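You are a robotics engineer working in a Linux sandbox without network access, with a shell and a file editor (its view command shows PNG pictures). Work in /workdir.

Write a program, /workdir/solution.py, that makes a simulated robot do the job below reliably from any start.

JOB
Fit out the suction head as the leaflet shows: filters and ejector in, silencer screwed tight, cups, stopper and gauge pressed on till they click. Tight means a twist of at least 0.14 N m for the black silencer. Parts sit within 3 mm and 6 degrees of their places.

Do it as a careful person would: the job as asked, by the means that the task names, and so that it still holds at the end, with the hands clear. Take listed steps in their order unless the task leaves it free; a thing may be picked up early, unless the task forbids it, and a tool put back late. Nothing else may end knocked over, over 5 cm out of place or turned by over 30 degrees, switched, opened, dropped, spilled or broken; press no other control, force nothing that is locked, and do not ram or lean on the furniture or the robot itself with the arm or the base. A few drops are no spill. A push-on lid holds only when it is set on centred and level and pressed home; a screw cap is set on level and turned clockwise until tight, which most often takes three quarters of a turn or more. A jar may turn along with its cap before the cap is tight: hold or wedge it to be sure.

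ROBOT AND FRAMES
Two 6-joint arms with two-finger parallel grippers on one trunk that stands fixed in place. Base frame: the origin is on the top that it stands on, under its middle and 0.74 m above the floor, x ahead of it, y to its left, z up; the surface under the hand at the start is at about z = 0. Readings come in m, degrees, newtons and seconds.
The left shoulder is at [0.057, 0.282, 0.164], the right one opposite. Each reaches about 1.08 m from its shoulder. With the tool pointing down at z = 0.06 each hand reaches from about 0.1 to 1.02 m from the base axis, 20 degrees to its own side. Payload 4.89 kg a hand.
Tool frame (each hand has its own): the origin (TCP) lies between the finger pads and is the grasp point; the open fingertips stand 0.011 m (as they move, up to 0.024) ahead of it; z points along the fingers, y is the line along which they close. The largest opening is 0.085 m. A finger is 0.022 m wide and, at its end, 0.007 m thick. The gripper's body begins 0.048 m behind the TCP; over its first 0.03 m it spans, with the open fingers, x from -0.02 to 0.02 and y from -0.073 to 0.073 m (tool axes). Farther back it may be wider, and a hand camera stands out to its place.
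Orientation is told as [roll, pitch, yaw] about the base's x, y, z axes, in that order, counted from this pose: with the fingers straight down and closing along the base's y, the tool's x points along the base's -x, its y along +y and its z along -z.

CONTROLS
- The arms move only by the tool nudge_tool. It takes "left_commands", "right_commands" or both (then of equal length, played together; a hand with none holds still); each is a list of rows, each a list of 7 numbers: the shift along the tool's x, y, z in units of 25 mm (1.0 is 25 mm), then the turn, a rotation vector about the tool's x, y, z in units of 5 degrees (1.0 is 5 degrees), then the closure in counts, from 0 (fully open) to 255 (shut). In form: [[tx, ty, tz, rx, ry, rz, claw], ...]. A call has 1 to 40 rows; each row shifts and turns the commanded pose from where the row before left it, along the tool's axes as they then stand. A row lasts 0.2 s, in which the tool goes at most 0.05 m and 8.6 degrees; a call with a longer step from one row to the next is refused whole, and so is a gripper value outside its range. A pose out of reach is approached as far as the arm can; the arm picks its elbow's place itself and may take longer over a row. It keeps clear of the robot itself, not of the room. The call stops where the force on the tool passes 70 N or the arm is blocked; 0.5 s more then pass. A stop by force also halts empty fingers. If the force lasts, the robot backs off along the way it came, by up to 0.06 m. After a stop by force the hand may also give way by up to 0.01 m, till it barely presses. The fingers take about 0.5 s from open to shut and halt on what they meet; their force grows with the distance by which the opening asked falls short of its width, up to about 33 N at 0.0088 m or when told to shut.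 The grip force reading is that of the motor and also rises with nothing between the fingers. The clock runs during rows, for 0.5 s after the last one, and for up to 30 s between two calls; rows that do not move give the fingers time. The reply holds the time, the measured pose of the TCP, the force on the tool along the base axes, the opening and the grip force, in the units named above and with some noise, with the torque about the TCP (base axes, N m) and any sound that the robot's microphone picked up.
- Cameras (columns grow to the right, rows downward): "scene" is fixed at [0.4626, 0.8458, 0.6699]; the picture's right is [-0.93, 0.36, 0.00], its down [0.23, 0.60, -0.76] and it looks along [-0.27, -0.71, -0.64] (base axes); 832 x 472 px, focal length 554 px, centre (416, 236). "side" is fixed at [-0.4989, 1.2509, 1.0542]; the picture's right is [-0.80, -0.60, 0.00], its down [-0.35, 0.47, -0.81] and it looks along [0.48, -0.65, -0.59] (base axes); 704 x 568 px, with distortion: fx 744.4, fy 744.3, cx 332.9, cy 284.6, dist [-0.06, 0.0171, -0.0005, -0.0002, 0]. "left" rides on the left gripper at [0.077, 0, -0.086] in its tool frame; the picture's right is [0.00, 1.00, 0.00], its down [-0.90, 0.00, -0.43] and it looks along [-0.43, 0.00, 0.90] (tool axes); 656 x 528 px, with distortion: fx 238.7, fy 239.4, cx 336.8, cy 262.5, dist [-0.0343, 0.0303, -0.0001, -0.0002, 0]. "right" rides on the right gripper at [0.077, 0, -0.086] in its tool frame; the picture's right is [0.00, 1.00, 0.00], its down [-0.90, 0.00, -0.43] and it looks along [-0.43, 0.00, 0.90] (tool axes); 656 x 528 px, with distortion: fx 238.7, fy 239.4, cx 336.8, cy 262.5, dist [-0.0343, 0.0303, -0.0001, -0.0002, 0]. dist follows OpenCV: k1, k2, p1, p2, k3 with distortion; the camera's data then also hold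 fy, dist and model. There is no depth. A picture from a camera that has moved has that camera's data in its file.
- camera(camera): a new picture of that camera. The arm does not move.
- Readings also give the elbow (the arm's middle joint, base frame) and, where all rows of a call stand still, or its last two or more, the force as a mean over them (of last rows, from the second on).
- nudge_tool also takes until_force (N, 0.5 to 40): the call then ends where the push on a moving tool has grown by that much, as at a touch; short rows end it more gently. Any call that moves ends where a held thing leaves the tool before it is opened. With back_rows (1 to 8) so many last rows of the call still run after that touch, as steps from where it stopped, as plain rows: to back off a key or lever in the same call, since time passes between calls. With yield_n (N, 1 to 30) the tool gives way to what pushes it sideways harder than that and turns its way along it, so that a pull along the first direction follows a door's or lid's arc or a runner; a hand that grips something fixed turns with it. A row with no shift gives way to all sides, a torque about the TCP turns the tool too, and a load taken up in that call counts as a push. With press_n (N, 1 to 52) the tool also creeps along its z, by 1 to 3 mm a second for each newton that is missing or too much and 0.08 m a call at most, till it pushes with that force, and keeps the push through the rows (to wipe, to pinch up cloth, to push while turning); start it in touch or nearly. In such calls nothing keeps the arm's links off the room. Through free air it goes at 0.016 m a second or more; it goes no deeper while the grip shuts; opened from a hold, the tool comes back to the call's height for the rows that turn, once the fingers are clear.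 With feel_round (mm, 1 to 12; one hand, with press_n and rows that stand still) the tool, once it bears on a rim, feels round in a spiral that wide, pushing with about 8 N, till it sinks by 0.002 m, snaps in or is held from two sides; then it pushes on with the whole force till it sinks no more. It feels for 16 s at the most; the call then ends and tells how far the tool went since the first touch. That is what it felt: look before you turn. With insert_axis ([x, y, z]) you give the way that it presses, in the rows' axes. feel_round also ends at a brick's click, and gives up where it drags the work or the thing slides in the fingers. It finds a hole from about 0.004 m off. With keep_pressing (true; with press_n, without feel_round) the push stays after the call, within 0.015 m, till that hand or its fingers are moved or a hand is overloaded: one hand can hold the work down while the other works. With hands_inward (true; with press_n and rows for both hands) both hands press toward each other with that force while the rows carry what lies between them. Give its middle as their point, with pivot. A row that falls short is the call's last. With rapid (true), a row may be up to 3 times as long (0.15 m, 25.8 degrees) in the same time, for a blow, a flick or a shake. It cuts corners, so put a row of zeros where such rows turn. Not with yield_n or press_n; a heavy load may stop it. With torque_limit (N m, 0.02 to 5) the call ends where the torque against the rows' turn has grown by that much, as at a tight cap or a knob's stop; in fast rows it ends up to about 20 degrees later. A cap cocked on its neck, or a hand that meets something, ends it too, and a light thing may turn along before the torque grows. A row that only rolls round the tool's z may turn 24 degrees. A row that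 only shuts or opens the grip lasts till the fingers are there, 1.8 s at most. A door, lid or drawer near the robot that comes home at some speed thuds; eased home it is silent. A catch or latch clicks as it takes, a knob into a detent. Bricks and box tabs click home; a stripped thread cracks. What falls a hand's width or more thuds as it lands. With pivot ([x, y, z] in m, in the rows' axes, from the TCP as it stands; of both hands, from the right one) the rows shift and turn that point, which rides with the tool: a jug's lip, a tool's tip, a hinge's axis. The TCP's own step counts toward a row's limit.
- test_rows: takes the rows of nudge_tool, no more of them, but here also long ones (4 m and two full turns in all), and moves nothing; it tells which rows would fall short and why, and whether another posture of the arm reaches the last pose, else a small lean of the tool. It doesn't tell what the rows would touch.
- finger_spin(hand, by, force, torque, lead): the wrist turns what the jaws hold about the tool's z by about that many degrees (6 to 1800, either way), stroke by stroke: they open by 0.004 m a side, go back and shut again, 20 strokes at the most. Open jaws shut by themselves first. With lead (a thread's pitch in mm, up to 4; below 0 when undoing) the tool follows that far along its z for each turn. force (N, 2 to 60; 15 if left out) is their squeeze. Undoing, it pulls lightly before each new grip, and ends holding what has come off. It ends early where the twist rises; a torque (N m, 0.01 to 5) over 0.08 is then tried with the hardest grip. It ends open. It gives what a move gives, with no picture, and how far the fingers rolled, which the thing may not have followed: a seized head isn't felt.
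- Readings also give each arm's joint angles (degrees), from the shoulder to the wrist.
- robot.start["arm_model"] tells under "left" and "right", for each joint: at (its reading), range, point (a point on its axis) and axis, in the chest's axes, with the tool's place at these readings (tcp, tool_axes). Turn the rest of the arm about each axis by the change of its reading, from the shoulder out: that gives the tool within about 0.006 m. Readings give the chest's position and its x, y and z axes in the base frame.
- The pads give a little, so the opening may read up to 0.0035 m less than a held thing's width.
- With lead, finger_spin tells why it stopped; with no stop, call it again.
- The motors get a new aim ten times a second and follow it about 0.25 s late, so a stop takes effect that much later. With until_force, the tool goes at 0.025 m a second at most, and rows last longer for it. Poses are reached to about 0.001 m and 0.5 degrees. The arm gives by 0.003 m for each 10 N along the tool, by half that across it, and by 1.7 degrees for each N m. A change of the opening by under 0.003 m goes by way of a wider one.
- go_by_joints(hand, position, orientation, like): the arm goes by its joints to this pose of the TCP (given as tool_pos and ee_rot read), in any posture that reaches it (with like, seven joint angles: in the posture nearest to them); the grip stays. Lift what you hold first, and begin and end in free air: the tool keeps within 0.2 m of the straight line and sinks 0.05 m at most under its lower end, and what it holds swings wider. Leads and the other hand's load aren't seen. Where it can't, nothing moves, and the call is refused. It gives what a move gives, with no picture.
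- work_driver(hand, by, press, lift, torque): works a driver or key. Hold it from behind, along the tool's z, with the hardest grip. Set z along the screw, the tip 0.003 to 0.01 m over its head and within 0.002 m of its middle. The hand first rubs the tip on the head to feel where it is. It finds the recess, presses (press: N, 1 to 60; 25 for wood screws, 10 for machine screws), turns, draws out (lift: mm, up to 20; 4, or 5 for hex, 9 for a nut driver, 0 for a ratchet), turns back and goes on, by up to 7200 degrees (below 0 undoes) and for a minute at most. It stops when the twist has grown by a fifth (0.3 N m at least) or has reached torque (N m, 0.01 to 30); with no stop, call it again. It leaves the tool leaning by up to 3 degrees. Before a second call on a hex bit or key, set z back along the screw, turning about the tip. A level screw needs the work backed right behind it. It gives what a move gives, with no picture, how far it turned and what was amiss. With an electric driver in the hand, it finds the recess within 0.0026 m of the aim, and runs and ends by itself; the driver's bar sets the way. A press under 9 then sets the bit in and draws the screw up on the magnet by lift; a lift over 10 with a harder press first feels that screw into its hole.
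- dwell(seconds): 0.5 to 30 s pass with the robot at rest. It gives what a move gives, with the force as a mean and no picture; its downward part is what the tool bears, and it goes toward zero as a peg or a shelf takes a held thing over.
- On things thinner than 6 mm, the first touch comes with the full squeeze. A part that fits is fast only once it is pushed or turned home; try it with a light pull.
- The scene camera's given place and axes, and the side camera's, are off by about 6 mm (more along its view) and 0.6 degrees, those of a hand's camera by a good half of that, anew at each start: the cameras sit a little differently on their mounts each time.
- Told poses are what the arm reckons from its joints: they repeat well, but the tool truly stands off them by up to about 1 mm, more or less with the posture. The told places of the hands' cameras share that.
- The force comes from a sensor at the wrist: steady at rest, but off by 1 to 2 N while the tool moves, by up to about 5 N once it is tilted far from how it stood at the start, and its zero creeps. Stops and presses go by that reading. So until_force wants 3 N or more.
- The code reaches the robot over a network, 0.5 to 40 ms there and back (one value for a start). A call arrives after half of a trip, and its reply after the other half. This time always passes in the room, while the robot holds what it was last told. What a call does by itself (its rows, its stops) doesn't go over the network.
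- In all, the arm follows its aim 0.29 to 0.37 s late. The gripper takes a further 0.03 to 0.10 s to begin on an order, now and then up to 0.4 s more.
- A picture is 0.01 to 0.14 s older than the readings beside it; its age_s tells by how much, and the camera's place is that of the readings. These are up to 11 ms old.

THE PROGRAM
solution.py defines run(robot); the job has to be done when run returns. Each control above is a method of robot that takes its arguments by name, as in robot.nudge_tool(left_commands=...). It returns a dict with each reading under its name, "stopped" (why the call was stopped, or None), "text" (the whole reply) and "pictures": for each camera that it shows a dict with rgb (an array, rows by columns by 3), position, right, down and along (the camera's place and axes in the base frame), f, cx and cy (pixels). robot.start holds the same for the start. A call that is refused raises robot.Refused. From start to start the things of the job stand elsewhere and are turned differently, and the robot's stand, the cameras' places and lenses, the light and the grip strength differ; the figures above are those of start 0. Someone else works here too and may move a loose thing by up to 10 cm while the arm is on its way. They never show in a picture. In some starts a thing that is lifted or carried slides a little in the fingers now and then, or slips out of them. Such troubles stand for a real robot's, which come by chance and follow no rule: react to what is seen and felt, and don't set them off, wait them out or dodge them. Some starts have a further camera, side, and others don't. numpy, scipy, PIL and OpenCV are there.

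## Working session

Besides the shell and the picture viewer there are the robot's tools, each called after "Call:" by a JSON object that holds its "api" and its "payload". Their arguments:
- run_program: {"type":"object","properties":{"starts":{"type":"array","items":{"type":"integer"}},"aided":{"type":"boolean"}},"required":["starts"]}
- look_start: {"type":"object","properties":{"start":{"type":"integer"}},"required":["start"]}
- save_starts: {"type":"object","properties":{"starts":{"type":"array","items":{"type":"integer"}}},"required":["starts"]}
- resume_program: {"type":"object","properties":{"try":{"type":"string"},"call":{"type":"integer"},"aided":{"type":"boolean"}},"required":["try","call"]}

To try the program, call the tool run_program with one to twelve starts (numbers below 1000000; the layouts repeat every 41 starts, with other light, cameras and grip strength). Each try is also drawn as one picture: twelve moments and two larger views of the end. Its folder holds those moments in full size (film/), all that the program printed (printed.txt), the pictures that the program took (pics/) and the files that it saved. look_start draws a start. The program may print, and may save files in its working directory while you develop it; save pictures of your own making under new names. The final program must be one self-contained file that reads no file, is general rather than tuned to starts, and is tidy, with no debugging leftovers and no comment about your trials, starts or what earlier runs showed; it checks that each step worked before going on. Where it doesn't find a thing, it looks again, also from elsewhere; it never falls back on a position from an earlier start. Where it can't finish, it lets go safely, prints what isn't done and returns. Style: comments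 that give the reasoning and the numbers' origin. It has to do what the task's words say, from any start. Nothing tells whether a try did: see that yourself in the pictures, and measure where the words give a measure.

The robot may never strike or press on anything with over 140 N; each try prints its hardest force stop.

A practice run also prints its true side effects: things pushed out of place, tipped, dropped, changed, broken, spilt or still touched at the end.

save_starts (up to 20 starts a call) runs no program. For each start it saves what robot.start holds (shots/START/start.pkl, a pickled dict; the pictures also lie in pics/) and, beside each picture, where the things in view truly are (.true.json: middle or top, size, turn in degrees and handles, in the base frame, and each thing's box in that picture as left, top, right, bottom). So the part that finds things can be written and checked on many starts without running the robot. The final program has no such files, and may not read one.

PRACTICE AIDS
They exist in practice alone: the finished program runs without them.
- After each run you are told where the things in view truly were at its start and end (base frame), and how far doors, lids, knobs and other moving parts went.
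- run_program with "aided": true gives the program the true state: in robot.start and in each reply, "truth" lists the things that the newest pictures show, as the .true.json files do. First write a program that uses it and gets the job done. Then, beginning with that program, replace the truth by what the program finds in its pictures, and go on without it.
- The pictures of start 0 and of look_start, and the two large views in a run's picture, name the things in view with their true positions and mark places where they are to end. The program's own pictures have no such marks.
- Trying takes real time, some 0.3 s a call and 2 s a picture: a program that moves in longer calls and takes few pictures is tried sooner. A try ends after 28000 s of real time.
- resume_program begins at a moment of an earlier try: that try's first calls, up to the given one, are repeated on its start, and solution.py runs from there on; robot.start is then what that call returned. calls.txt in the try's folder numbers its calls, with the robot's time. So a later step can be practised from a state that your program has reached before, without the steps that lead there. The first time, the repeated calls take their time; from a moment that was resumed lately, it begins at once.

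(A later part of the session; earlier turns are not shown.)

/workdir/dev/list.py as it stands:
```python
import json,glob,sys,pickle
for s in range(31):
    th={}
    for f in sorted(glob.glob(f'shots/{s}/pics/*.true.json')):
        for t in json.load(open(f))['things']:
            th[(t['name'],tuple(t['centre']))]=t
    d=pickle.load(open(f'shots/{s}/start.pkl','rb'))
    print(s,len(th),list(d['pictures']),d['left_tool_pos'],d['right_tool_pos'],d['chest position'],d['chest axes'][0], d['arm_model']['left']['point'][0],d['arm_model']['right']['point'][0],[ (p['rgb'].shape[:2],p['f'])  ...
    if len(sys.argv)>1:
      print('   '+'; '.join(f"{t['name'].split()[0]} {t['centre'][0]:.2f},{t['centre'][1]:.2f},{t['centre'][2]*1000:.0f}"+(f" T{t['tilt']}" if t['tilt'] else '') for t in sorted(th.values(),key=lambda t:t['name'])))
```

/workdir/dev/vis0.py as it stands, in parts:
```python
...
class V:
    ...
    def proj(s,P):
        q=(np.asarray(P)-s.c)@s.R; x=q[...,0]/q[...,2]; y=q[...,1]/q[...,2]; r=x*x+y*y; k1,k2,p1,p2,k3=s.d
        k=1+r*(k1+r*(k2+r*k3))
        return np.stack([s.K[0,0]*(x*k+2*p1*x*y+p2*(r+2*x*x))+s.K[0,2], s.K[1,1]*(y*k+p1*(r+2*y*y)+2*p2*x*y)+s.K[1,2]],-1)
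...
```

View /workdir/start0/pics/000_scene.png

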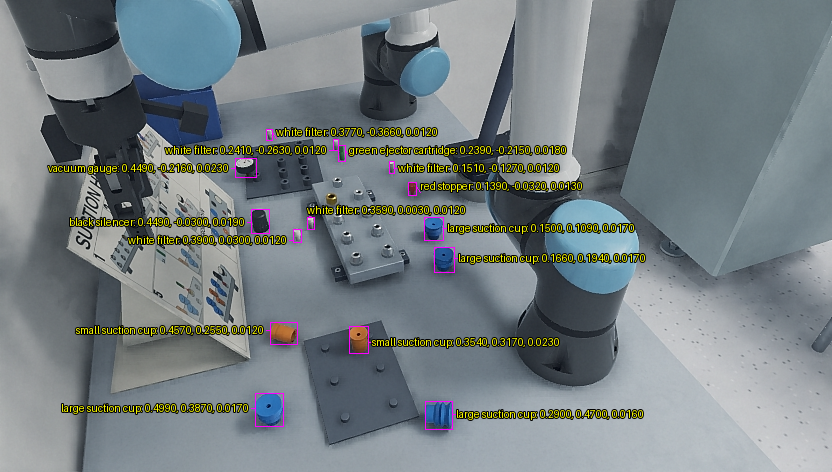

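```bash
cd /workdir; python -c "
import pickle
for s in (3,4,9,11,12,15):
    L=pickle.load(open(f'runs/007_start{s}/log.pkl','rb'))
    print(s,len(L),[(i,l['tag'][:5],l['cam'][0]) for i,l in enumerate(L)], L[0]['pic']['rgb'].shape, L[0]['pic']['f'], L[-1]['pic']['rgb'].shape, L[-1]['pic']['f'])
print(L[0]['pic'].keys())
"; ls runs/007_start3/pics | head; python dev/list.py 1 | cut -c1-520
```

```text
3 24 [(0, 'surve', 'l'), (1, 'surve', 'l'), (2, 'surve', 'l'), (3, 'surve', 'l'), (4, 'surve', 'r'), (5, 'surve', 'r'), (6, 'surve', 'r'), (7, 'surve', 'r'), (8, 'calib', 'l'), (9, 'calib', 'l'), (10, 'calib', 'l'), (11, 'nadir', 'l'), (12, 'near ', 'l'), (13, 'nadir', 'l'), (14, 'near ', 'l'), (15, 'calib', 'r'), (16, 'calib', 'r'), (17, 'calib', 'r'), (18, 'nadir', 'r'), (19, 'near ', 'r'), (20, 'nadir', 'r'), (21, 'near ', 'r'), (22, 'nadir', 'r'), (23, 'near ', 'r')] (528, 656, 3) 238.7 (528, 656, 3) 238.7
4 34 [(0, 'surve', 'l'), (1, 'surve', 'l'), (2, 'surve', 'l'), (3, 'surve', 'l'), (4, 'surve', 'r'), (5, 'surve', 'r'), (6, 'surve', 'r'), (7, 'surve', 'r'), (8, 'calib', 'l'), (9, 'calib', 'l'), (10, 'calib', 'l'), (11, 'nadir', 'l'), (12, 'near ', 'l'), (13, 'nadir', 'l'), (14, 'near ', 'l'), (15, 'nadir', 'l'), (16, 'near ', 'l'), (17, 'nadir', 'l'), (18, 'near ', 'l'), (19, 'calib', 'r'), (20, 'calib', 'r'), (21, 'calib', 'r'), (22, 'nadir', 'r'), (23, 'near ', 'r'), (24, 'nadir', 'r'), (25, 'near ', 'r'), (26, 'nadir', 'r'), (27, 'near ', 'r'), (28, 'nadir', 'r'), (29, 'near ', 'r'), (30, 'nadir', 'r'), (31, 'near ', 'r'), (32, 'nadir', 'r'), (33, 'near ', 'r')] (528, 656, 3) 238.7 (528, 656, 3) 238.7
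9 30 [(0, 'surve', 'l'), (1, 'surve', 'l'), (2, 'surve', 'l'), (3, 'surve', 'l'), (4, 'surve', 'r'), (5, 'surve', 'r'), (6, 'surve', 'r'), (7, 'surve', 'r'), (8, 'calib', 'l'), (9, 'calib', 'l'), (10, 'calib', 'l'), (11, 'nadir', 'l'), (12, 'near ', 'l'), (13, 'nadir', 'l'), (14, 'near ', 'l'), (15, 'nadir', 'l'), (16, 'near ', 'l'), (17, 'nadir', 'l'), (18, 'near ', 'l'), (19, 'calib', 'r'), (20, 'calib', 'r'), (21, 'calib', 'r'), (22, 'nadir', 'r'), (23, 'near ', 'r'), (24, 'nadir', 'r'), (25, 'near ', 'r'), (26, 'nadir', 'r'), (27, 'near ', 'r'), (28, 'nadir', 'r'), (29, 'near ', 'r')] (528, 656, 3) 238.7 (528, 656, 3) 238.7
11 28 [(0, 'surve', 'l'), (1, 'surve', 'l'), (2, 'surve', 'l'), (3, 'surve', 'l'), (4, 'surve', 'r'), (5, 'surve', 'r'), (6, 'surve', 'r'), (7, 'surve', 'r'), (8, 'calib', 'l'), (9, 'calib', 'l'), (10, 'calib', 'l'), (11, 'nadir', 'l'), (12, 'near ', 'l'), (13, 'nadir', 'l'), (14, 'near ', 'l'), (15, 'nadir', 'l'), (16, 'near ', 'l'), (17, 'calib', 'r'), (18, 'calib', 'r'), (19, 'calib', 'r'), (20, 'nadir', 'r'), (21, 'near ', 'r'), (22, 'nadir', 'r'), (23, 'near ', 'r'), (24, 'nadir', 'r'), (25, 'near ', 'r'), (26, 'nadir', 'r'), (27, 'near ', 'r')] (528, 656, 3) 238.7 (528, 656, 3) 238.7
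12 30 [(0, 'surve', 'l'), (1, 'surve', 'l'), (2, 'surve', 'l'), (3, 'surve', 'l'), (4, 'surve', 'r'), (5, 'surve', 'r'), (6, 'surve', 'r'), (7, 'surve', 'r'), (8, 'calib', 'l'), (9, 'calib', 'l'), (10, 'calib', 'l'), (11, 'nadir', 'l'), (12, 'near ', 'l'), (13, 'nadir', 'l'), (14, 'near ', 'l'), (15, 'nadir', 'l'), (16, 'near ', 'l'), (17, 'nadir', 'l'), (18, 'near ', 'l'), (19, 'calib', 'r'), (20, 'calib', 'r'), (21, 'calib', 'r'), (22, 'nadir', 'r'), (23, 'near ', 'r'), (24, 'nadir', 'r'), (25, 'near ', 'r'), (26, 'nadir', 'r'), (27, 'near ', 'r'), (28, 'nadir', 'r'), (29, 'near ', 'r')] (528, 656, 3) 238.7 (528, 656, 3) 238.7
15 30 [(0, 'surve', 'l'), (1, 'surve', 'l'), (2, 'surve', 'l'), (3, 'surve', 'l'), (4, 'surve', 'r'), (5, 'surve', 'r'), (6, 'surve', 'r'), (7, 'surve', 'r'), (8, 'calib', 'l'), (9, 'calib', 'l'), (10, 'calib', 'l'), (11, 'nadir', 'l'), (12, 'near ', 'l'), (13, 'nadir', 'l'), (14, 'near ', 'l'), (15, 'nadir', 'l'), (16, 'near ', 'l'), (17, 'calib', 'r'), (18, 'calib', 'r'), (19, 'calib', 'r'), (20, 'nadir', 'r'), (21, 'near ', 'r'), (22, 'nadir', 'r'), (23, 'near ', 'r'), (24, 'nadir', 'r'), (25, 'near ', 'r'), (26, 'nadir', 'r'), (27, 'near ', 'r'), (28, 'nadir', 'r'), (29, 'near ', 'r')] (528, 656, 3) 238.7 (528, 656, 3) 238.7
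dict_keys(['position', 'right', 'down', 'along', 'f', 'cx', 'cy', 'fy', 'dist', 'model', 'age_s', 'rgb'])
000_left.json
000_left.png
000_right.json
000_right.png
000_scene.json
000_scene.png
000_side.json
000_side.png
008_left.json
008_left.png
0 16 ['scene', 'right', 'left', 'side'] [0.5764, 0.2735, 0.2947] [0.5758, -0.193, 0.3577] [0.0002, -0.0, 0.1638] [1.0, -0.0004, 0.0] [0.06, 0.42, 0.0] [0.06, -0.42, 0.0] [((472, 832), 553.8), ((528, 656), 238.7), ((528, 656), 238.7), ((568, 704), 744.4)]
   black 0.45,-0.03,19; green 0.24,-0.21,18; large 0.15,0.11,17; large 0.29,0.47,16 T85; large 0.17,0.19,17; large 0.50,0.39,17; red 0.14,-0.03,13; small 0.35,0.32,23; small 0.46,0.26,12 T86; vacuum 0.45,-0.22,23; white 0.38,-0.37,12; white 0.24,-0.26,12; white 0.59,-0.21,12; white 0.36,0.00,12; white 0.39,0.03,12; white 0.15,-0.13,12
1 16 ['scene', 'right', 'left', 'side'] [0.5836, 0.2436, 0.2965] [0.5616, -0.3298, 0.3291] [-0.0, -0.0, 0.164] [1.0, -0.0004, 0.0] [0.06, 0.42, 0.0] [0.06, -0.42, 0.0] [((472, 832), 600.1), ((528, 656), 238.7), ((528, 656), 238.7), ((568, 704), 744.4)]
   black 0.40,-0.08,19; green 0.47,-0.27,18; large 0.42,0.49,17; large 0.22,0.43,17; large 0.39,0.09,17; large 0.48,0.37,17; red 0.46,-0.14,13; small 0.23,0.30,17; small 0.27,0.23,12 T86; vacuum 0.23,-0.40,17; white 0.43,-0.41,12; white 0.48,-0.36,12; white 0.48,-0.19,12; white 0.46,0.13,12; white 0.46,-0.02,12; white 0.60,-0.21,12
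2 16 ['scene', 'right', 'left', 'side'] [0.56, 0.0344, 0.3519] [0.5082, -0.3814, 0.3288] [0.0, 0.0002, 0.1641] [1.0, -0.0004, 0.0] [0.06, 0.42, 0.0] [0.06, -0.42, 0.0] [((472, 832), 598.1), ((528, 656), 238.7), ((528, 656), 238.7), ((568, 704), 638.7)]
   black 0.21,-0.34,19; green 0.20,-0.22,18; large 0.41,-0.02,17; large 0.52,0.32,17; large 0.13,0.31,17; large 0.52,0.13,17; red 0.28,-0.46,13; small 0.18,0.26,17; small 0.52,0.24,17; vacuum 0.55,-0.40,17; white 0.38,-0.48,12; white 0.43,-0.10,12; white 0.46,-0.18,12; white 0.46,-0.14,12; white 0.46,-0.40,12; white 0.22,-0.29,12
3 16 ['scene', 'right', 'left', 'side'] [0.6396, 0.1005, 0.2832] [0.5903, -0.465, 0.274] [-0.0002, -0.0001, 0.1638] [1.0, 0.0, 0.0] [0.06, 0.42, 0.0] [0.06, -0.42, 0.0] [((472, 832), 648.4), ((528, 656), 238.7), ((528, 656), 238.7), ((568, 704), 744.4)]
   black 0.43,0.04,19; green 0.46,-0.18,5 T90; large 0.57,0.25,17; large 0.17,0.10,17; large 0.22,0.17,17; large 0.33,0.16,17; red 0.30,-0.42,13; small 0.49,0.32,17; small 0.21,0.35,17; vacuum 0.39,-0.11,17; white 0.22,-0.13,12; white 0.11,-0.05,12; white 0.48,-0.29,12; white 0.14,-0.30,12; white 0.44,-0.43,12; white 0.35,-0.03,12
4 16 ['scene', 'right', 'left', 'side'] [0.4805, 0.3713, 0.3527] [0.5577, -0.0559, 0.3138] [-0.0001, 0.0001, 0.1641] [1.0, -0.0004, 0.0] [0.06, 0.42, 0.0] [0.06, -0.42, 0.0] [((472, 832), 547.1), ((528, 656), 238.7), ((528, 656), 238.7), ((568, 704), 524.5)]
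   black 0.36,-0.27,25; green 0.35,-0.10,24; large 0.13,0.17,17; large 0.26,0.38,23; large 0.39,0.13,17; large 0.37,0.42,16 T85; red 0.37,-0.05,13; small 0.17,0.37,17; small 0.40,0.25,17; vacuum 0.22,-0.36,17; white 0.40,0.08,12; white 0.38,-0.34,12; white 0.28,-0.11,18; white 0.18,-0.07,12; white 0.33,-0.20,18; white 0.21,-0.11,6 T90
5 16 ['scene', 'right', 'left', 'side'] [0.5552, 0.081, 0.3588] [0.6138, -0.4209, 0.3067] [0.0001, -0.0001, 0.1641] [1.0, 0.0, 0.0] [0.06, 0.42, 0.0] [0.06, -0.42, 0.0] [((472, 832), 567.6), ((528, 656), 238.7), ((528, 656), 238.7), ((568, 704), 516.3)]
   black 0.49,-0.25,19; green 0.14,-0.12,18; large 0.53,0.36,17; large 0.19,0.09,17; large 0.17,0.27,17; large 0.40,0.42,23; red 0.30,-0.27,19; small 0.39,0.16,17; small 0.39,0.09,17; vacuum 0.21,-0.31,17; white 0.26,-0.42,12; white 0.58,-0.31,12; white 0.19,-0.17,12; white 0.42,-0.23,18; white 0.39,0.02,12; white 0.33,-0.16,18
6 16 ['scene', 'right', 'left', 'side'] [0.5049, 0.5483, 0.2689] [0.3884, 0.0104, 0.3402] [-0.0, 0.0002, 0.164] [1.0, -0.0004, 0.0] [0.06, 0.42, 0.0] [0.06, -0.42, 0.0] [((472, 832), 627.5), ((528, 656), 238.7), ((528, 656), 238.7), ((568, 704), 499.7)]
   black 0.26,-0.34,19; green 0.06,-0.14,18; large 0.33,0.14,17; large 0.14,0.30,17; large 0.28,0.09,17; large 0.35,0.24,17; red 0.33,0.10,13; small 0.18,0.56,17; small 0.39,0.40,17; vacuum 0.36,-0.03,17; white 0.06,-0.08,12; white 0.27,0.15,12; white 0.37,-0.33,12; white 0.38,0.14,12; white 0.23,-0.28,18; white 0.25,-0.04,12
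7 16 ['scene', 'right', 'left', 'side'] [0.5353, 0.1685, 0.3573] [0.6594, -0.3917, 0.2646] [0.0001, -0.0001, 0.164] [1.0, -0.0004, 0.0] [0.06, 0.42, 0.0] [0.06, -0.42, 0.0] [((472, 832), 509.2), ((528, 656), 238.7), ((528, 656), 238.7), ((568, 704), 744.4)]
   black 0.22,-0.33,25; green 0.40,-0.19,18; large 0.17,0.16,17; large 0.23,0.21,17; large 0.21,0.30,17; large 0.31,0.37,17; red 0.31,-0.44,13; small 0.47,0.33,17; small 0.43,0.06,17; vacuum 0.52,-0.35,17; white 0.37,-0.10,12; white 0.42,-0.43,12; white 0.41,-0.32,12; white 0.38,-0.04,12; white 0.25,-0.46,6 T90; white 0.22,-0.27,18
8 16 ['scene', 'right', 'left', 'side'] [0.5163, 0.3031, 0.3038] [0.5505, -0.108, 0.2711] [0.0002, 0.0001, 0.164] [1.0, -0.0004, 0.0] [0.06, 0.42, 0.0] [0.06, -0.42, 0.0] [((472, 832), 574.3), ((528, 656), 238.7), ((528, 656), 238.7), ((568, 704), 699.8)]
   black 0.12,-0.12,19; green 0.16,-0.27,18; large 0.21,0.48,17; large 0.42,0.24,17; large 0.39,0.17,17; large 0.52,0.43,17; red 0.41,-0.29,13; small 0.46,0.30,17; small 0.40,0.36,23; vacuum 0.46,-0.12,17; white 0.45,0.01,12; white 0.52,-0.12,12; white 0.38,0.08,12; white 0.38,0.01,12; white 0.09,0.01,12; white 0.34,-0.30,12
9 16 ['scene', 'right', 'left', 'side'] [0.4658, 0.0923, 0.3557] [0.4749, -0.3849, 0.3008] [-0.0001, 0.0001, 0.164] [1.0, -0.0004, 0.0] [0.06, 0.42, 0.0] [0.06, -0.42, 0.0] [((472, 832), 617.5), ((528, 656), 238.7), ((528, 656), 238.7), ((568, 704), 645.2)]
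   black 0.22,-0.27,14 T90; green 0.09,-0.21,18; large 0.17,0.20,17; large 0.45,0.31,16 T85; large 0.34,0.14,17; large 0.42,0.06,17; red 0.43,-0.00,13; small 0.31,0.19,12 T86; small 0.18,0.27,17; vacuum 0.35,-0.43,17; white 0.41,-0.36,18; white 0.18,-0.31,12; white 0.23,-0.43,12; white 0.31,-0.03,12; white 0.34,0.03,12; white 0.40,-0.17,18
10 16 ['scene', 'right', 'left', 'side'] [0.5519, 0.1003, 0.3144] [0.5534, -0.4833, 0.2731] [-0.0, -0.0001, 0.164] [1.0, 0.0, 0.0] [0.06, 0.42, 0.0] [0.06, -0.42, 0.0] [((472, 832), 505.2), ((528, 656), 238.7), ((528, 656), 238.7), ((568, 704), 697.6)]
   black 0.30,-0.48,19; green 0.48,-0.33,18; large 0.19,0.27,17; large 0.37,0.06,17; large 0.11,0.09,17; large 0.43,0.32,17; red 0.11,-0.01,13; small 0.47,0.24,17; small 0.20,0.15,17; vacuum 0.36,-0.13,17; white 0.07,-0.20,12; white 0.18,-0.40,12; white 0.43,-0.30,12; white 0.15,-0.26,12; white 0.30,-0.09,12; white 0.46,-0.41,12
11 16 ['scene', 'right', 'left', 'side'] [0.6043, 0.0452, 0.2594] [0.5497, -0.4842, 0.2919] [-0.0002, 0.0002, 0.1639] [1.0, 0.0, 0.0] [0.06, 0.42, 0.0] [0.06, -0.42, 0.0] [((472, 832), 648.4), ((528, 656), 238.7), ((528, 656), 238.7), ((568, 704), 650.8)]
   black 0.57,-0.24,19; green 0.18,-0.36,18; large 0.10,0.10,17; large 0.32,0.26,23; large 0.22,0.01,17 T1; large 0.39,0.07,17; red 0.47,-0.07,13; small 0.43,0.13,17; small 0.47,0.25,17; vacuum 0.41,-0.16,17; white 0.22,-0.36,12; white 0.35,-0.01,12; white 0.38,-0.17,6 T80; white 0.28,-0.25,18; white 0.41,-0.03,12; white 0.47,0.01,12
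12 16 ['scene', 'right', 'left', 'side'] [0.5222, 0.3659, 0.2976] [0.5509, -0.1043, 0.3389] [-0.0001, 0.0001, 0.164] [1.0, 0.0, 0.0] [0.06, 0.42, 0.0] [0.06, -0.42, 0.0] [((472, 832), 624.7), ((528, 656), 238.7), ((528, 656), 238.7), ((568, 704), 744.4)]
   black 0.49,-0.22,19; green 0.42,0.08,18; large 0.45,0.01,17; large 0.18,0.30,17; large 0.47,0.43,17; large 0.25,0.29,17; red 0.42,-0.39,13; small 0.36,0.49,17; small 0.46,0.18,17; vacuum 0.28,-0.11,13 T47; white 0.24,-0.34,12; white 0.36,0.01,12; white 0.36,-0.28,18; white 0.40,-0.00,12; white 0.21,-0.30,12; white 0.38,0.06,12
13 16 ['scene', 'right', 'left', 'side'] [0.5902, 0.5392, 0.2811] [0.4744, -0.0224, 0.2879] [-0.0, 0.0001, 0.1642] [1.0, -0.0004, 0.0] [0.06, 0.42, 0.0] [0.06, -0.42, 0.0] [((472, 832), 607.1), ((528, 656), 238.7), ((528, 656), 238.7), ((568, 704), 643.3)]
   black 0.48,-0.08,19; green 0.46,0.15,18; large 0.42,0.33,17; large 0.27,0.58,17; large 0.35,0.62,17; large 0.36,0.16,17; red 0.43,0.03,13; small 0.25,0.37,23; small 0.51,0.53,17; vacuum 0.16,-0.17,17; white 0.31,-0.00,12; white 0.15,-0.06,12; white 0.17,-0.31,12; white 0.40,-0.11,18; white 0.39,0.20,12; white 0.45,0.08,12
14 16 ['scene', 'right', 'left', 'side'] [0.559, 0.5597, 0.3586] [0.4744, -0.0208, 0.3537] [0.0001, -0.0, 0.1639] [1.0, -0.0004, 0.0] [0.06, 0.42, 0.0] [0.06, -0.42, 0.0] [((472, 832), 640.6), ((528, 656), 238.7), ((528, 656), 238.7), ((568, 704), 617.6)]
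   black 0.41,0.04,19; green 0.42,-0.20,5 T90; large 0.16,0.53,17; large 0.31,0.41,23; large 0.46,0.47,17; large 0.42,0.26,17; red 0.42,-0.32,13; small 0.22,0.44,17; small 0.35,0.30,17; vacuum 0.36,0.16,17; white 0.56,0.01,12; white 0.36,-0.06,18; white 0.44,0.10,12; white 0.28,0.00,12; white 0.34,0.10,12; white 0.47,0.20,12
15 16 ['scene', 'right', 'left', 'side'] [0.5271, 0.3021, 0.3546] [0.5208, -0.2088, 0.3318] [0.0, 0.0001, 0.164] [1.0, -0.0004, 0.0] [0.06, 0.42, 0.0] [0.06, -0.42, 0.0] [((472, 832), 554.5), ((528, 656), 238.7), ((528, 656), 238.7), ((568, 704), 553.4)]
   black 0.42,-0.02,22 T14; green 0.37,-0.33,18; large 0.48,0.43,17; large 0.26,0.31,17; large 0.32,0.57,17; large 0.37,0.20,17; red 0.48,-0.15,13; small 0.42,0.30,17; small 0.43,0.04,17; vacuum 0.18,-0.03,17; white 0.21,0.04,12 T20; white 0.10,-0.21,12; white 0.47,-0.20,12; white 0.52,-0.26,12; white 0.36,-0.03,9 T105; white 0.42,-0.15,18
16 16 ['scene', 'right', 'left', 'side'] [0.5479, 0.1223, 0.3354] [0.576, -0.4094, 0.315] [0.0002, 0.0, 0.1641] [1.0, 0.0, 0.0] [0.06, 0.42, 0.0] [0.06, -0.42, 0.0] [((472, 832), 571.3), ((528, 656), 238.7), ((528, 656), 238.7), ((568, 704), 619.7)]
   black 0.34,-0.49,19; green 0.39,-0.33,24; large 0.40,0.07,16 T85; large 0.51,0.22,17; large 0.41,0.29,16 T85; large 0.38,0.35,17; red 0.38,-0.12,13; small 0.40,0.41,17; small 0.26,0.33,17; vacuum 0.38,-0.39,23; white 0.54,-0.32,12; white 0.42,-0.14,12; white 0.15,-0.29,12; white 0.38,0.02,12; white 0.42,-0.04,12; white 0.35,-0.04,12
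17 16 ['scene', 'right', 'left', 'side'] [0.4753, 0.0117, 0.2652] [0.3586, -0.4784, 0.3615] [-0.0001, 0.0, 0.1639] [1.0, 0.0, 0.0] [0.06, 0.42, 0.0] [0.06, -0.42, 0.0] [((472, 832), 597.8), ((528, 656), 238.7), ((528, 656), 238.7), ((568, 704), 744.4)]
   black 0.21,-0.41,19; green 0.21,-0.24,18; large 0.41,0.10,16 T85; large 0.35,-0.03,17; large 0.24,0.28,17; large 0.45,0.05,17; red 0.38,-0.32,19 T180; small 0.39,0.05,17; small 0.38,-0.19,17; vacuum 0.37,-0.28,24 T12; white 0.15,-0.11,12; white 0.39,-0.10,12; white 0.43,-0.20,12; white 0.18,-0.31,12; white 0.44,-0.36,18; white 0.42,-0.14,12
18 16 ['scene', 'right', 'left', 'side'] [0.5547, 0.0832, 0.3256] [0.5156, -0.4405, 0.3406] [-0.0001, 0.0001, 0.1641] [1.0, 0.0, 0.0] [0.06, 0.42, 0.0] [0.06, -0.42, 0.0] [((472, 832), 528.2), ((528, 656), 238.7), ((528, 656), 238.7), ((568, 704), 744.4)]
   black 0.45,-0.27,22 T14; green 0.39,-0.45,18; large 0.35,0.06,17; large 0.43,0.07,17; large 0.45,-0.01,17; large 0.35,-0.04,17; red 0.24,-0.33,13; small 0.23,0.39,17; small 0.42,-0.07,17; vacuum 0.37,-0.16,17; white 0.46,-0.20,12; white 0.23,0.03,12; white 0.49,-0.27,12; white 0.26,-0.15,12; white 0.14,-0.24,12; white 0.32,-0.26,18
19 16 ['scene', 'right', 'left', 'side'] [0.4901, 0.4746, 0.282] [0.4738, 0.0288, 0.2966] [0.0001, 0.0002, 0.1639] [1.0, -0.0004, 0.0] [0.06, 0.42, 0.0] [0.06, -0.42, 0.0] [((472, 832), 648.4), ((528, 656), 238.7), ((528, 656), 238.7), ((568, 704), 607.9)]
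   black 0.33,-0.32,25; green 0.45,0.06,18; large 0.56,0.35,17; large 0.20,0.43,17; large 0.44,0.15,17; large 0.48,0.49,17; red 0.45,-0.25,19; small 0.40,0.29,23; small 0.36,0.11,17; vacuum 0.30,-0.25,23; white 0.33,-0.06,12; white 0.23,-0.13,12; white 0.42,0.08,12; white 0.38,0.21,12; white 0.47,0.02,12; white 0.48,-0.03,12
20 16 ['scene', 'right', 'left', 'side'] [0.6161, -0.0152, 0.2726] [0.4836, -0.6454, 0.3326] [-0.0001, -0.0001, 0.164] [1.0, -0.0004, 0.0] [0.06, 0.42, 0.0] [0.06, -0.42, 0.0] [((472, 832), 469.7), ((528, 656), 238.7), ((528, 656), 238.7), ((568, 704), 511.4)]
   black 0.48,-0.36,19; green 0.54,-0.42,18; large 0.55,0.12,17; large 0.14,0.13,17; large 0.47,-0.03,17; large 0.30,0.01,17; red 0.40,-0.61,13; small 0.15,0.01,17; small 0.14,0.07,17; vacuum 0.40,-0.19,17; white 0.24,-0.33,12; white 0.43,-0.11,12; white 0.30,-0.31,12; white 0.42,-0.24,12; white 0.16,-0.49,12; white 0.21,-0.43,12
21 16 ['scene', 'right', 'left', 'side'] [0.5983, 0.2691, 0.2796] [0.5292, -0.2722, 0.3488] [-0.0, 0.0, 0.164] [1.0, -0.0004, 0.0] [0.06, 0.42, 0.0] [0.06, -0.42, 0.0] [((472, 832), 540.3), ((528, 656), 238.7), ((528, 656), 238.7), ((568, 704), 744.4)]
   black 0.21,-0.27,19; green 0.11,-0.07,18; large 0.46,0.33,17; large 0.47,0.25,17; large 0.31,0.51,17; large 0.45,0.15,17; red 0.21,-0.20,13; small 0.16,0.21,17; small 0.31,0.27,23; vacuum 0.44,0.07,17; white 0.47,-0.12,12; white 0.39,0.03,12; white 0.43,-0.08,12; white 0.29,-0.29,18; white 0.48,-0.16,12; white 0.15,-0.11,12
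22 16 ['scene', 'right', 'left', 'side'] [0.5521, 0.0988, 0.2778] [0.4552, -0.3281, 0.3526] [-0.0, 0.0001, 0.1639] [1.0, 0.0, 0.0] [0.06, 0.42, 0.0] [0.06, -0.42, 0.0] [((472, 832), 543.8), ((528, 656), 238.7), ((528, 656), 238.7), ((568, 704), 669.8)]
   black 0.39,-0.47,19; green 0.41,-0.37,24; large 0.37,-0.05,17; large 0.15,0.10,17; large 0.26,0.15,17; large 0.16,0.32,17; red 0.25,-0.36,13; small 0.39,0.16,23; small 0.50,0.24,17; vacuum 0.37,-0.22,23; white 0.42,-0.02,12; white 0.24,-0.23,12; white 0.38,-0.31,18; white 0.44,-0.21,18; white 0.46,-0.11,12; white 0.27,-0.45,12
23 16 ['scene', 'right', 'left', 'side'] [0.6385, 0.4667, 0.2622] [0.5417, -0.1429, 0.2926] [0.0002, 0.0, 0.164] [1.0, -0.0004, 0.0] [0.06, 0.42, 0.0] [0.06, -0.42, 0.0] [((472, 832), 566.5), ((528, 656), 238.7), ((528, 656), 238.7), ((568, 704), 744.4)]
   black 0.51,-0.25,19; green 0.35,-0.23,24; large 0.14,0.28,17; large 0.29,0.60,17; large 0.42,0.21,17; large 0.19,0.36,17; red 0.29,-0.32,13; small 0.40,0.26,17; small 0.48,0.51,17; vacuum 0.10,-0.22,17; white 0.41,0.00,12; white 0.34,-0.15,18; white 0.34,0.01,12; white 0.54,-0.15,12; white 0.37,0.21,12; white 0.17,-0.10,12
24 16 ['scene', 'right', 'left', 'side'] [0.537, 0.1646, 0.2624] [0.5473, -0.3084, 0.3078] [0.0, -0.0002, 0.1639] [1.0, 0.0, 0.0] [0.06, 0.42, 0.0] [0.06, -0.42, 0.0] [((472, 832), 544.2), ((528, 656), 238.7), ((528, 656), 238.7), ((568, 704), 532.1)]
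   black 0.34,-0.45,19; green 0.41,-0.26,18; large 0.17,0.14,17 T1; large 0.21,0.43,17; large 0.11,0.21,17; large 0.36,0.27,23; red 0.38,-0.11,13; small 0.41,0.36,17; small 0.39,0.05,17; vacuum 0.17,-0.14,17; white 0.09,-0.29,12; white 0.25,-0.39,18; white 0.08,-0.26,12; white 0.44,-0.23,12; white 0.36,-0.03,12; white 0.48,-0.20,12
25 16 ['scene', 'right', 'left', 'side'] [0.5379, 0.3486, 0.272] [0.5546, -0.0849, 0.3465] [0.0, -0.0001, 0.164] [1.0, -0.0004, 0.0] [0.06, 0.42, 0.0] [0.06, -0.42, 0.0] [((472, 832), 601.9), ((528, 656), 238.7), ((528, 656), 238.7), ((568, 704), 666.4)]
   black 0.14,-0.26,19; green 0.25,-0.00,18; large 0.46,0.09,17; large 0.46,0.29,17; large 0.18,0.50,17; large 0.37,0.19,17; red 0.54,-0.10,13; small 0.39,0.55,17; small 0.17,0.31,17; vacuum 0.55,-0.17,17; white 0.49,0.19,12; white 0.22,-0.14,12; white 0.47,0.02,12; white 0.35,0.10,12; white 0.42,0.15,12; white 0.29,-0.15,18
26 16 ['scene', 'right', 'left', 'side'] [0.5881, 0.1592, 0.2838] [0.6069, -0.3162, 0.2728] [-0.0001, -0.0001, 0.1639] [1.0, -0.0004, 0.0] [0.06, 0.42, 0.0] [0.06, -0.42, 0.0] [((472, 832), 620.9), ((528, 656), 238.7), ((528, 656), 238.7), ((568, 704), 744.4)]
   black 0.17,-0.36,19; green 0.39,-0.15,18; large 0.33,0.06,17; large 0.13,0.03,17; large 0.18,-0.07,17; large 0.48,0.21,17; red 0.24,-0.42,13; small 0.40,0.14,23; small 0.45,0.07,17; vacuum 0.41,-0.03,17; white 0.35,-0.05,12; white 0.21,-0.32,12; white 0.39,-0.10,12; white 0.39,-0.29,18; white 0.41,-0.21,12; white 0.53,-0.41,12
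27 16 ['scene', 'right', 'left', 'side'] [0.4748, 0.0097, 0.2623] [0.6097, -0.4819, 0.3161] [-0.0001, -0.0001, 0.1642] [1.0, 0.0, 0.0] [0.06, 0.42, 0.0] [0.06, -0.42, 0.0] [((472, 832), 648.4), ((528, 656), 238.7), ((528, 656), 238.7), ((568, 704), 709.7)]
   black 0.52,-0.35,19; green 0.40,-0.49,18; large 0.42,0.06,17; large 0.18,0.17,17; large 0.42,0.36,17; large 0.43,-0.02,17; red 0.42,-0.16,13; small 0.20,0.32,17; small 0.18,0.24,17; suction 0.57,-0.03,133; vacuum 0.13,-0.19,17; white 0.35,-0.13,12; white 0.56,-0.28,12; white 0.41,-0.09,12; white 0.34,-0.41,18; white 0.12,-0.12,12
28 16 ['scene', 'right', 'left', 'side'] [0.5607, 0.0163, 0.353] [0.5266, -0.4062, 0.358] [-0.0, 0.0002, 0.164] [1.0, 0.0, 0.0] [0.06, 0.42, 0.0] [0.06, -0.42, 0.0] [((472, 832), 593.1), ((528, 656), 238.7), ((528, 656), 238.7), ((568, 704), 744.4)]
   black 0.37,0.05,19; green 0.30,-0.32,24; large 0.19,0.10,17; large 0.44,0.08,17; large 0.23,0.22,17; large 0.38,0.47,17; red 0.12,-0.05,13; small 0.45,0.30,17; small 0.42,0.15,17; vacuum 0.22,-0.30,23; white 0.26,-0.37,18; white 0.34,-0.23,18; white 0.34,-0.10,12; white 0.44,-0.37,12; white 0.44,-0.08,12; white 0.45,-0.32,12
29 16 ['scene', 'right', 'left', 'side'] [0.5443, 0.1357, 0.3597] [0.589, -0.3483, 0.2884] [-0.0, 0.0, 0.164] [1.0, -0.0004, 0.0] [0.06, 0.42, 0.0] [0.06, -0.42, 0.0] [((472, 832), 546.3), ((528, 656), 238.7), ((528, 656), 238.7), ((568, 704), 675.5)]
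   black 0.26,-0.14,22 T15; green 0.42,-0.36,5 T90; large 0.45,-0.01,17; large 0.39,0.31,23; large 0.19,0.46,17; large 0.31,0.41,17; red 0.38,-0.02,13; small 0.22,0.32,17; small 0.32,0.27,23; vacuum 0.57,-0.25,17; white 0.23,-0.37,12; white 0.37,0.10,12; white 0.34,0.00,12; white 0.44,-0.07,12; white 0.39,0.07,12; white 0.30,-0.34,18
30 16 ['scene', 'right', 'left', 'side'] [0.5466, 0.1275, 0.3367] [0.5998, -0.4634, 0.3412] [-0.0002, -0.0, 0.1639] [1.0, 0.0, 0.0] [0.06, 0.42, 0.0] [0.06, -0.42, 0.0] [((472, 832), 580.3), ((528, 656), 238.7), ((528, 656), 238.7), ((568, 704), 744.4)]
   black 0.47,-0.25,19; green 0.51,-0.30,18; large 0.33,0.42,17; large 0.45,0.31,17; large 0.45,0.20,17; large 0.45,0.10,17; red 0.42,-0.51,13; small 0.29,0.35,17; small 0.21,0.12,17; vacuum 0.42,-0.08,17; white 0.20,-0.26,12; white 0.31,-0.20,12; white 0.39,-0.29,18; white 0.31,-0.27,18; white 0.38,-0.14,12; white 0.42,0.02,12
```

```bash
cd /workdir; cat > dev/sheet.py <<'E'
import sys,pickle,cv2,numpy as np
# sheet.py out rundir cols scale idx...
out,run,cols,sc=sys.argv[1],sys.argv[2],int(sys.argv[3]),float(sys.argv[4])
L=pickle.load(open(run+'/log.pkl','rb')); idx=[int(a) for a in sys.argv[5:]]
ims=[]
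for i in idx:
    im=cv2.resize(L[i]['pic']['rgb'][...,::-1].copy(),None,fx=sc,fy=sc,interpolation=cv2.INTER_AREA if sc<1 else cv2.INTER_CUBIC)
    cv2.putText(im,f"{i} {L[i]['cam']} {L[i]['tag']}",(3,12),0,0.45,(0,255,255),1); ims.append(im)
while len(ims)%cols: ims.append(ims[0]*0)
cv2.imwrite(out,np.vstack([np.hstack(ims[k:k+cols]) for k in range(0,len(ims),cols)]))
E
python dev/sheet.py pics/a.png runs/007_start9 3 0.9 0 2 3 4 6 7; python dev/sheet.py pics/b.png runs/007_start15 3 0.9 0 2 3 4 6 7
```

```text
(no output)
```

View /workdir/pics/a.png

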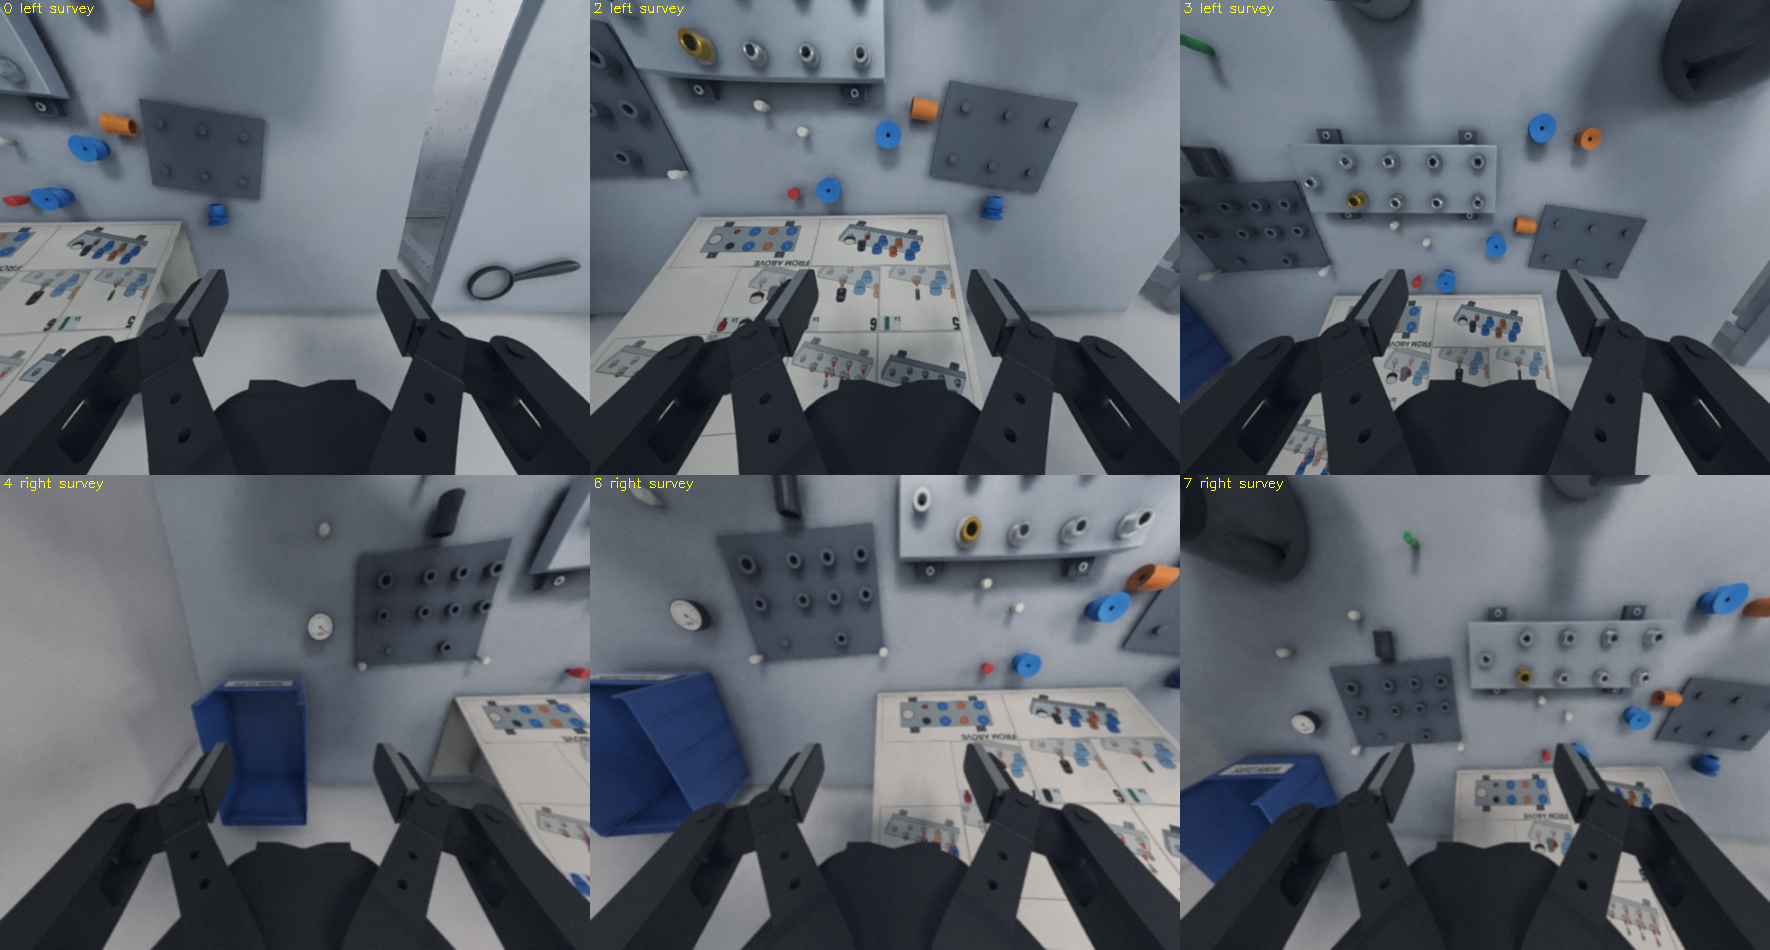

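View /workdir/pics/b.png

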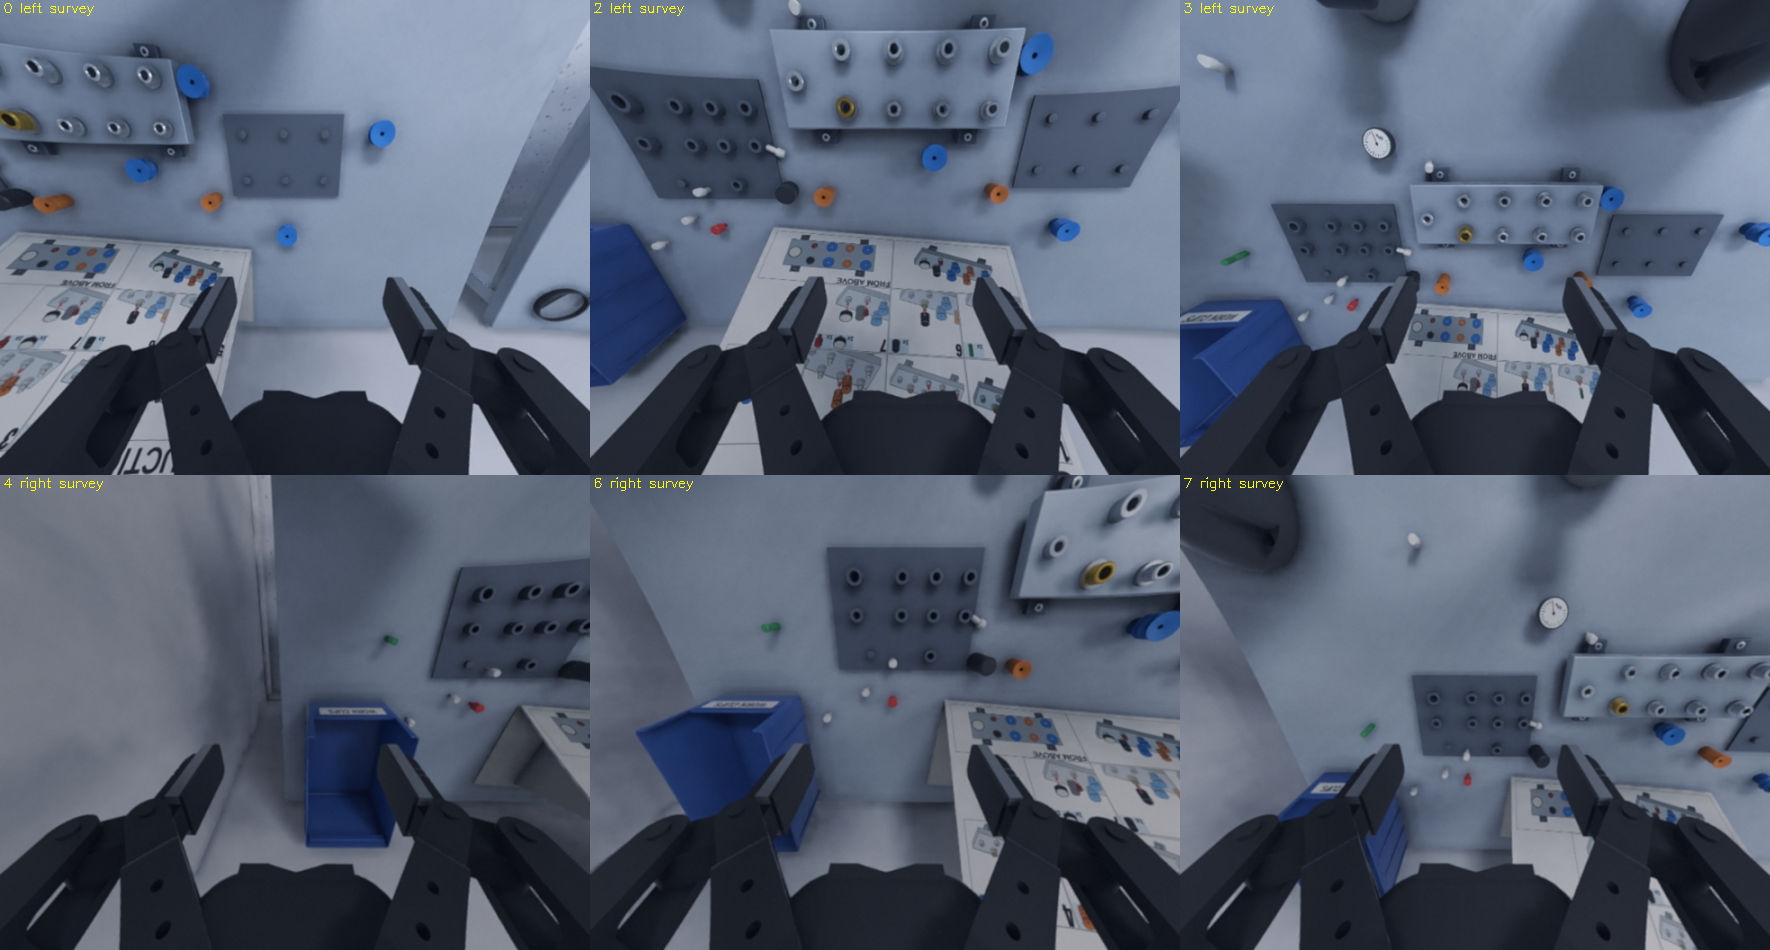

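```bash
cd /workdir; cat > dev/closeups.py <<'E'
import sys,pickle,cv2,numpy as np
exec(open('dev/vis0.py').read())
ims=[]
for s in sys.argv[2:]:
    L=pickle.load(open(f'runs/007_start{s}/log.pkl','rb'))
    for i,l in enumerate(L):
        if l['tag'][:4] in('nadi','near'):
            X=np.array(eval(l['tag'][5:].replace('np.float64','')))
            v=V(l['pic']); u=v.proj(X)
            im=cv2.getRectSubPix(v.rgb,(90,90),tuple(map(float,u)))[...,::-1]
            im=cv2.resize(im,None,fx=2,fy=2,interpolation=cv2.INTER_CUBIC)
            cv2.putText(im,f"{s}:{i} {l['tag'][:4]}",(3,12),0,0.45,(0,255,255),1); ims.append(im)
cols=10
while len(ims)%cols: ims.append(ims[0]*0)
cv2.imwrite(sys.argv[1],np.vstack([np.hstack(ims[k:k+cols]) for k in range(0,len(ims),cols)]))
E
python dev/closeups.py pics/a.png 3 4 9 11 12 15; python dev/sheet.py pics/b.png runs/007_start12 3 0.9 8 9 10 19 20 21
```

```text
(no output)
```

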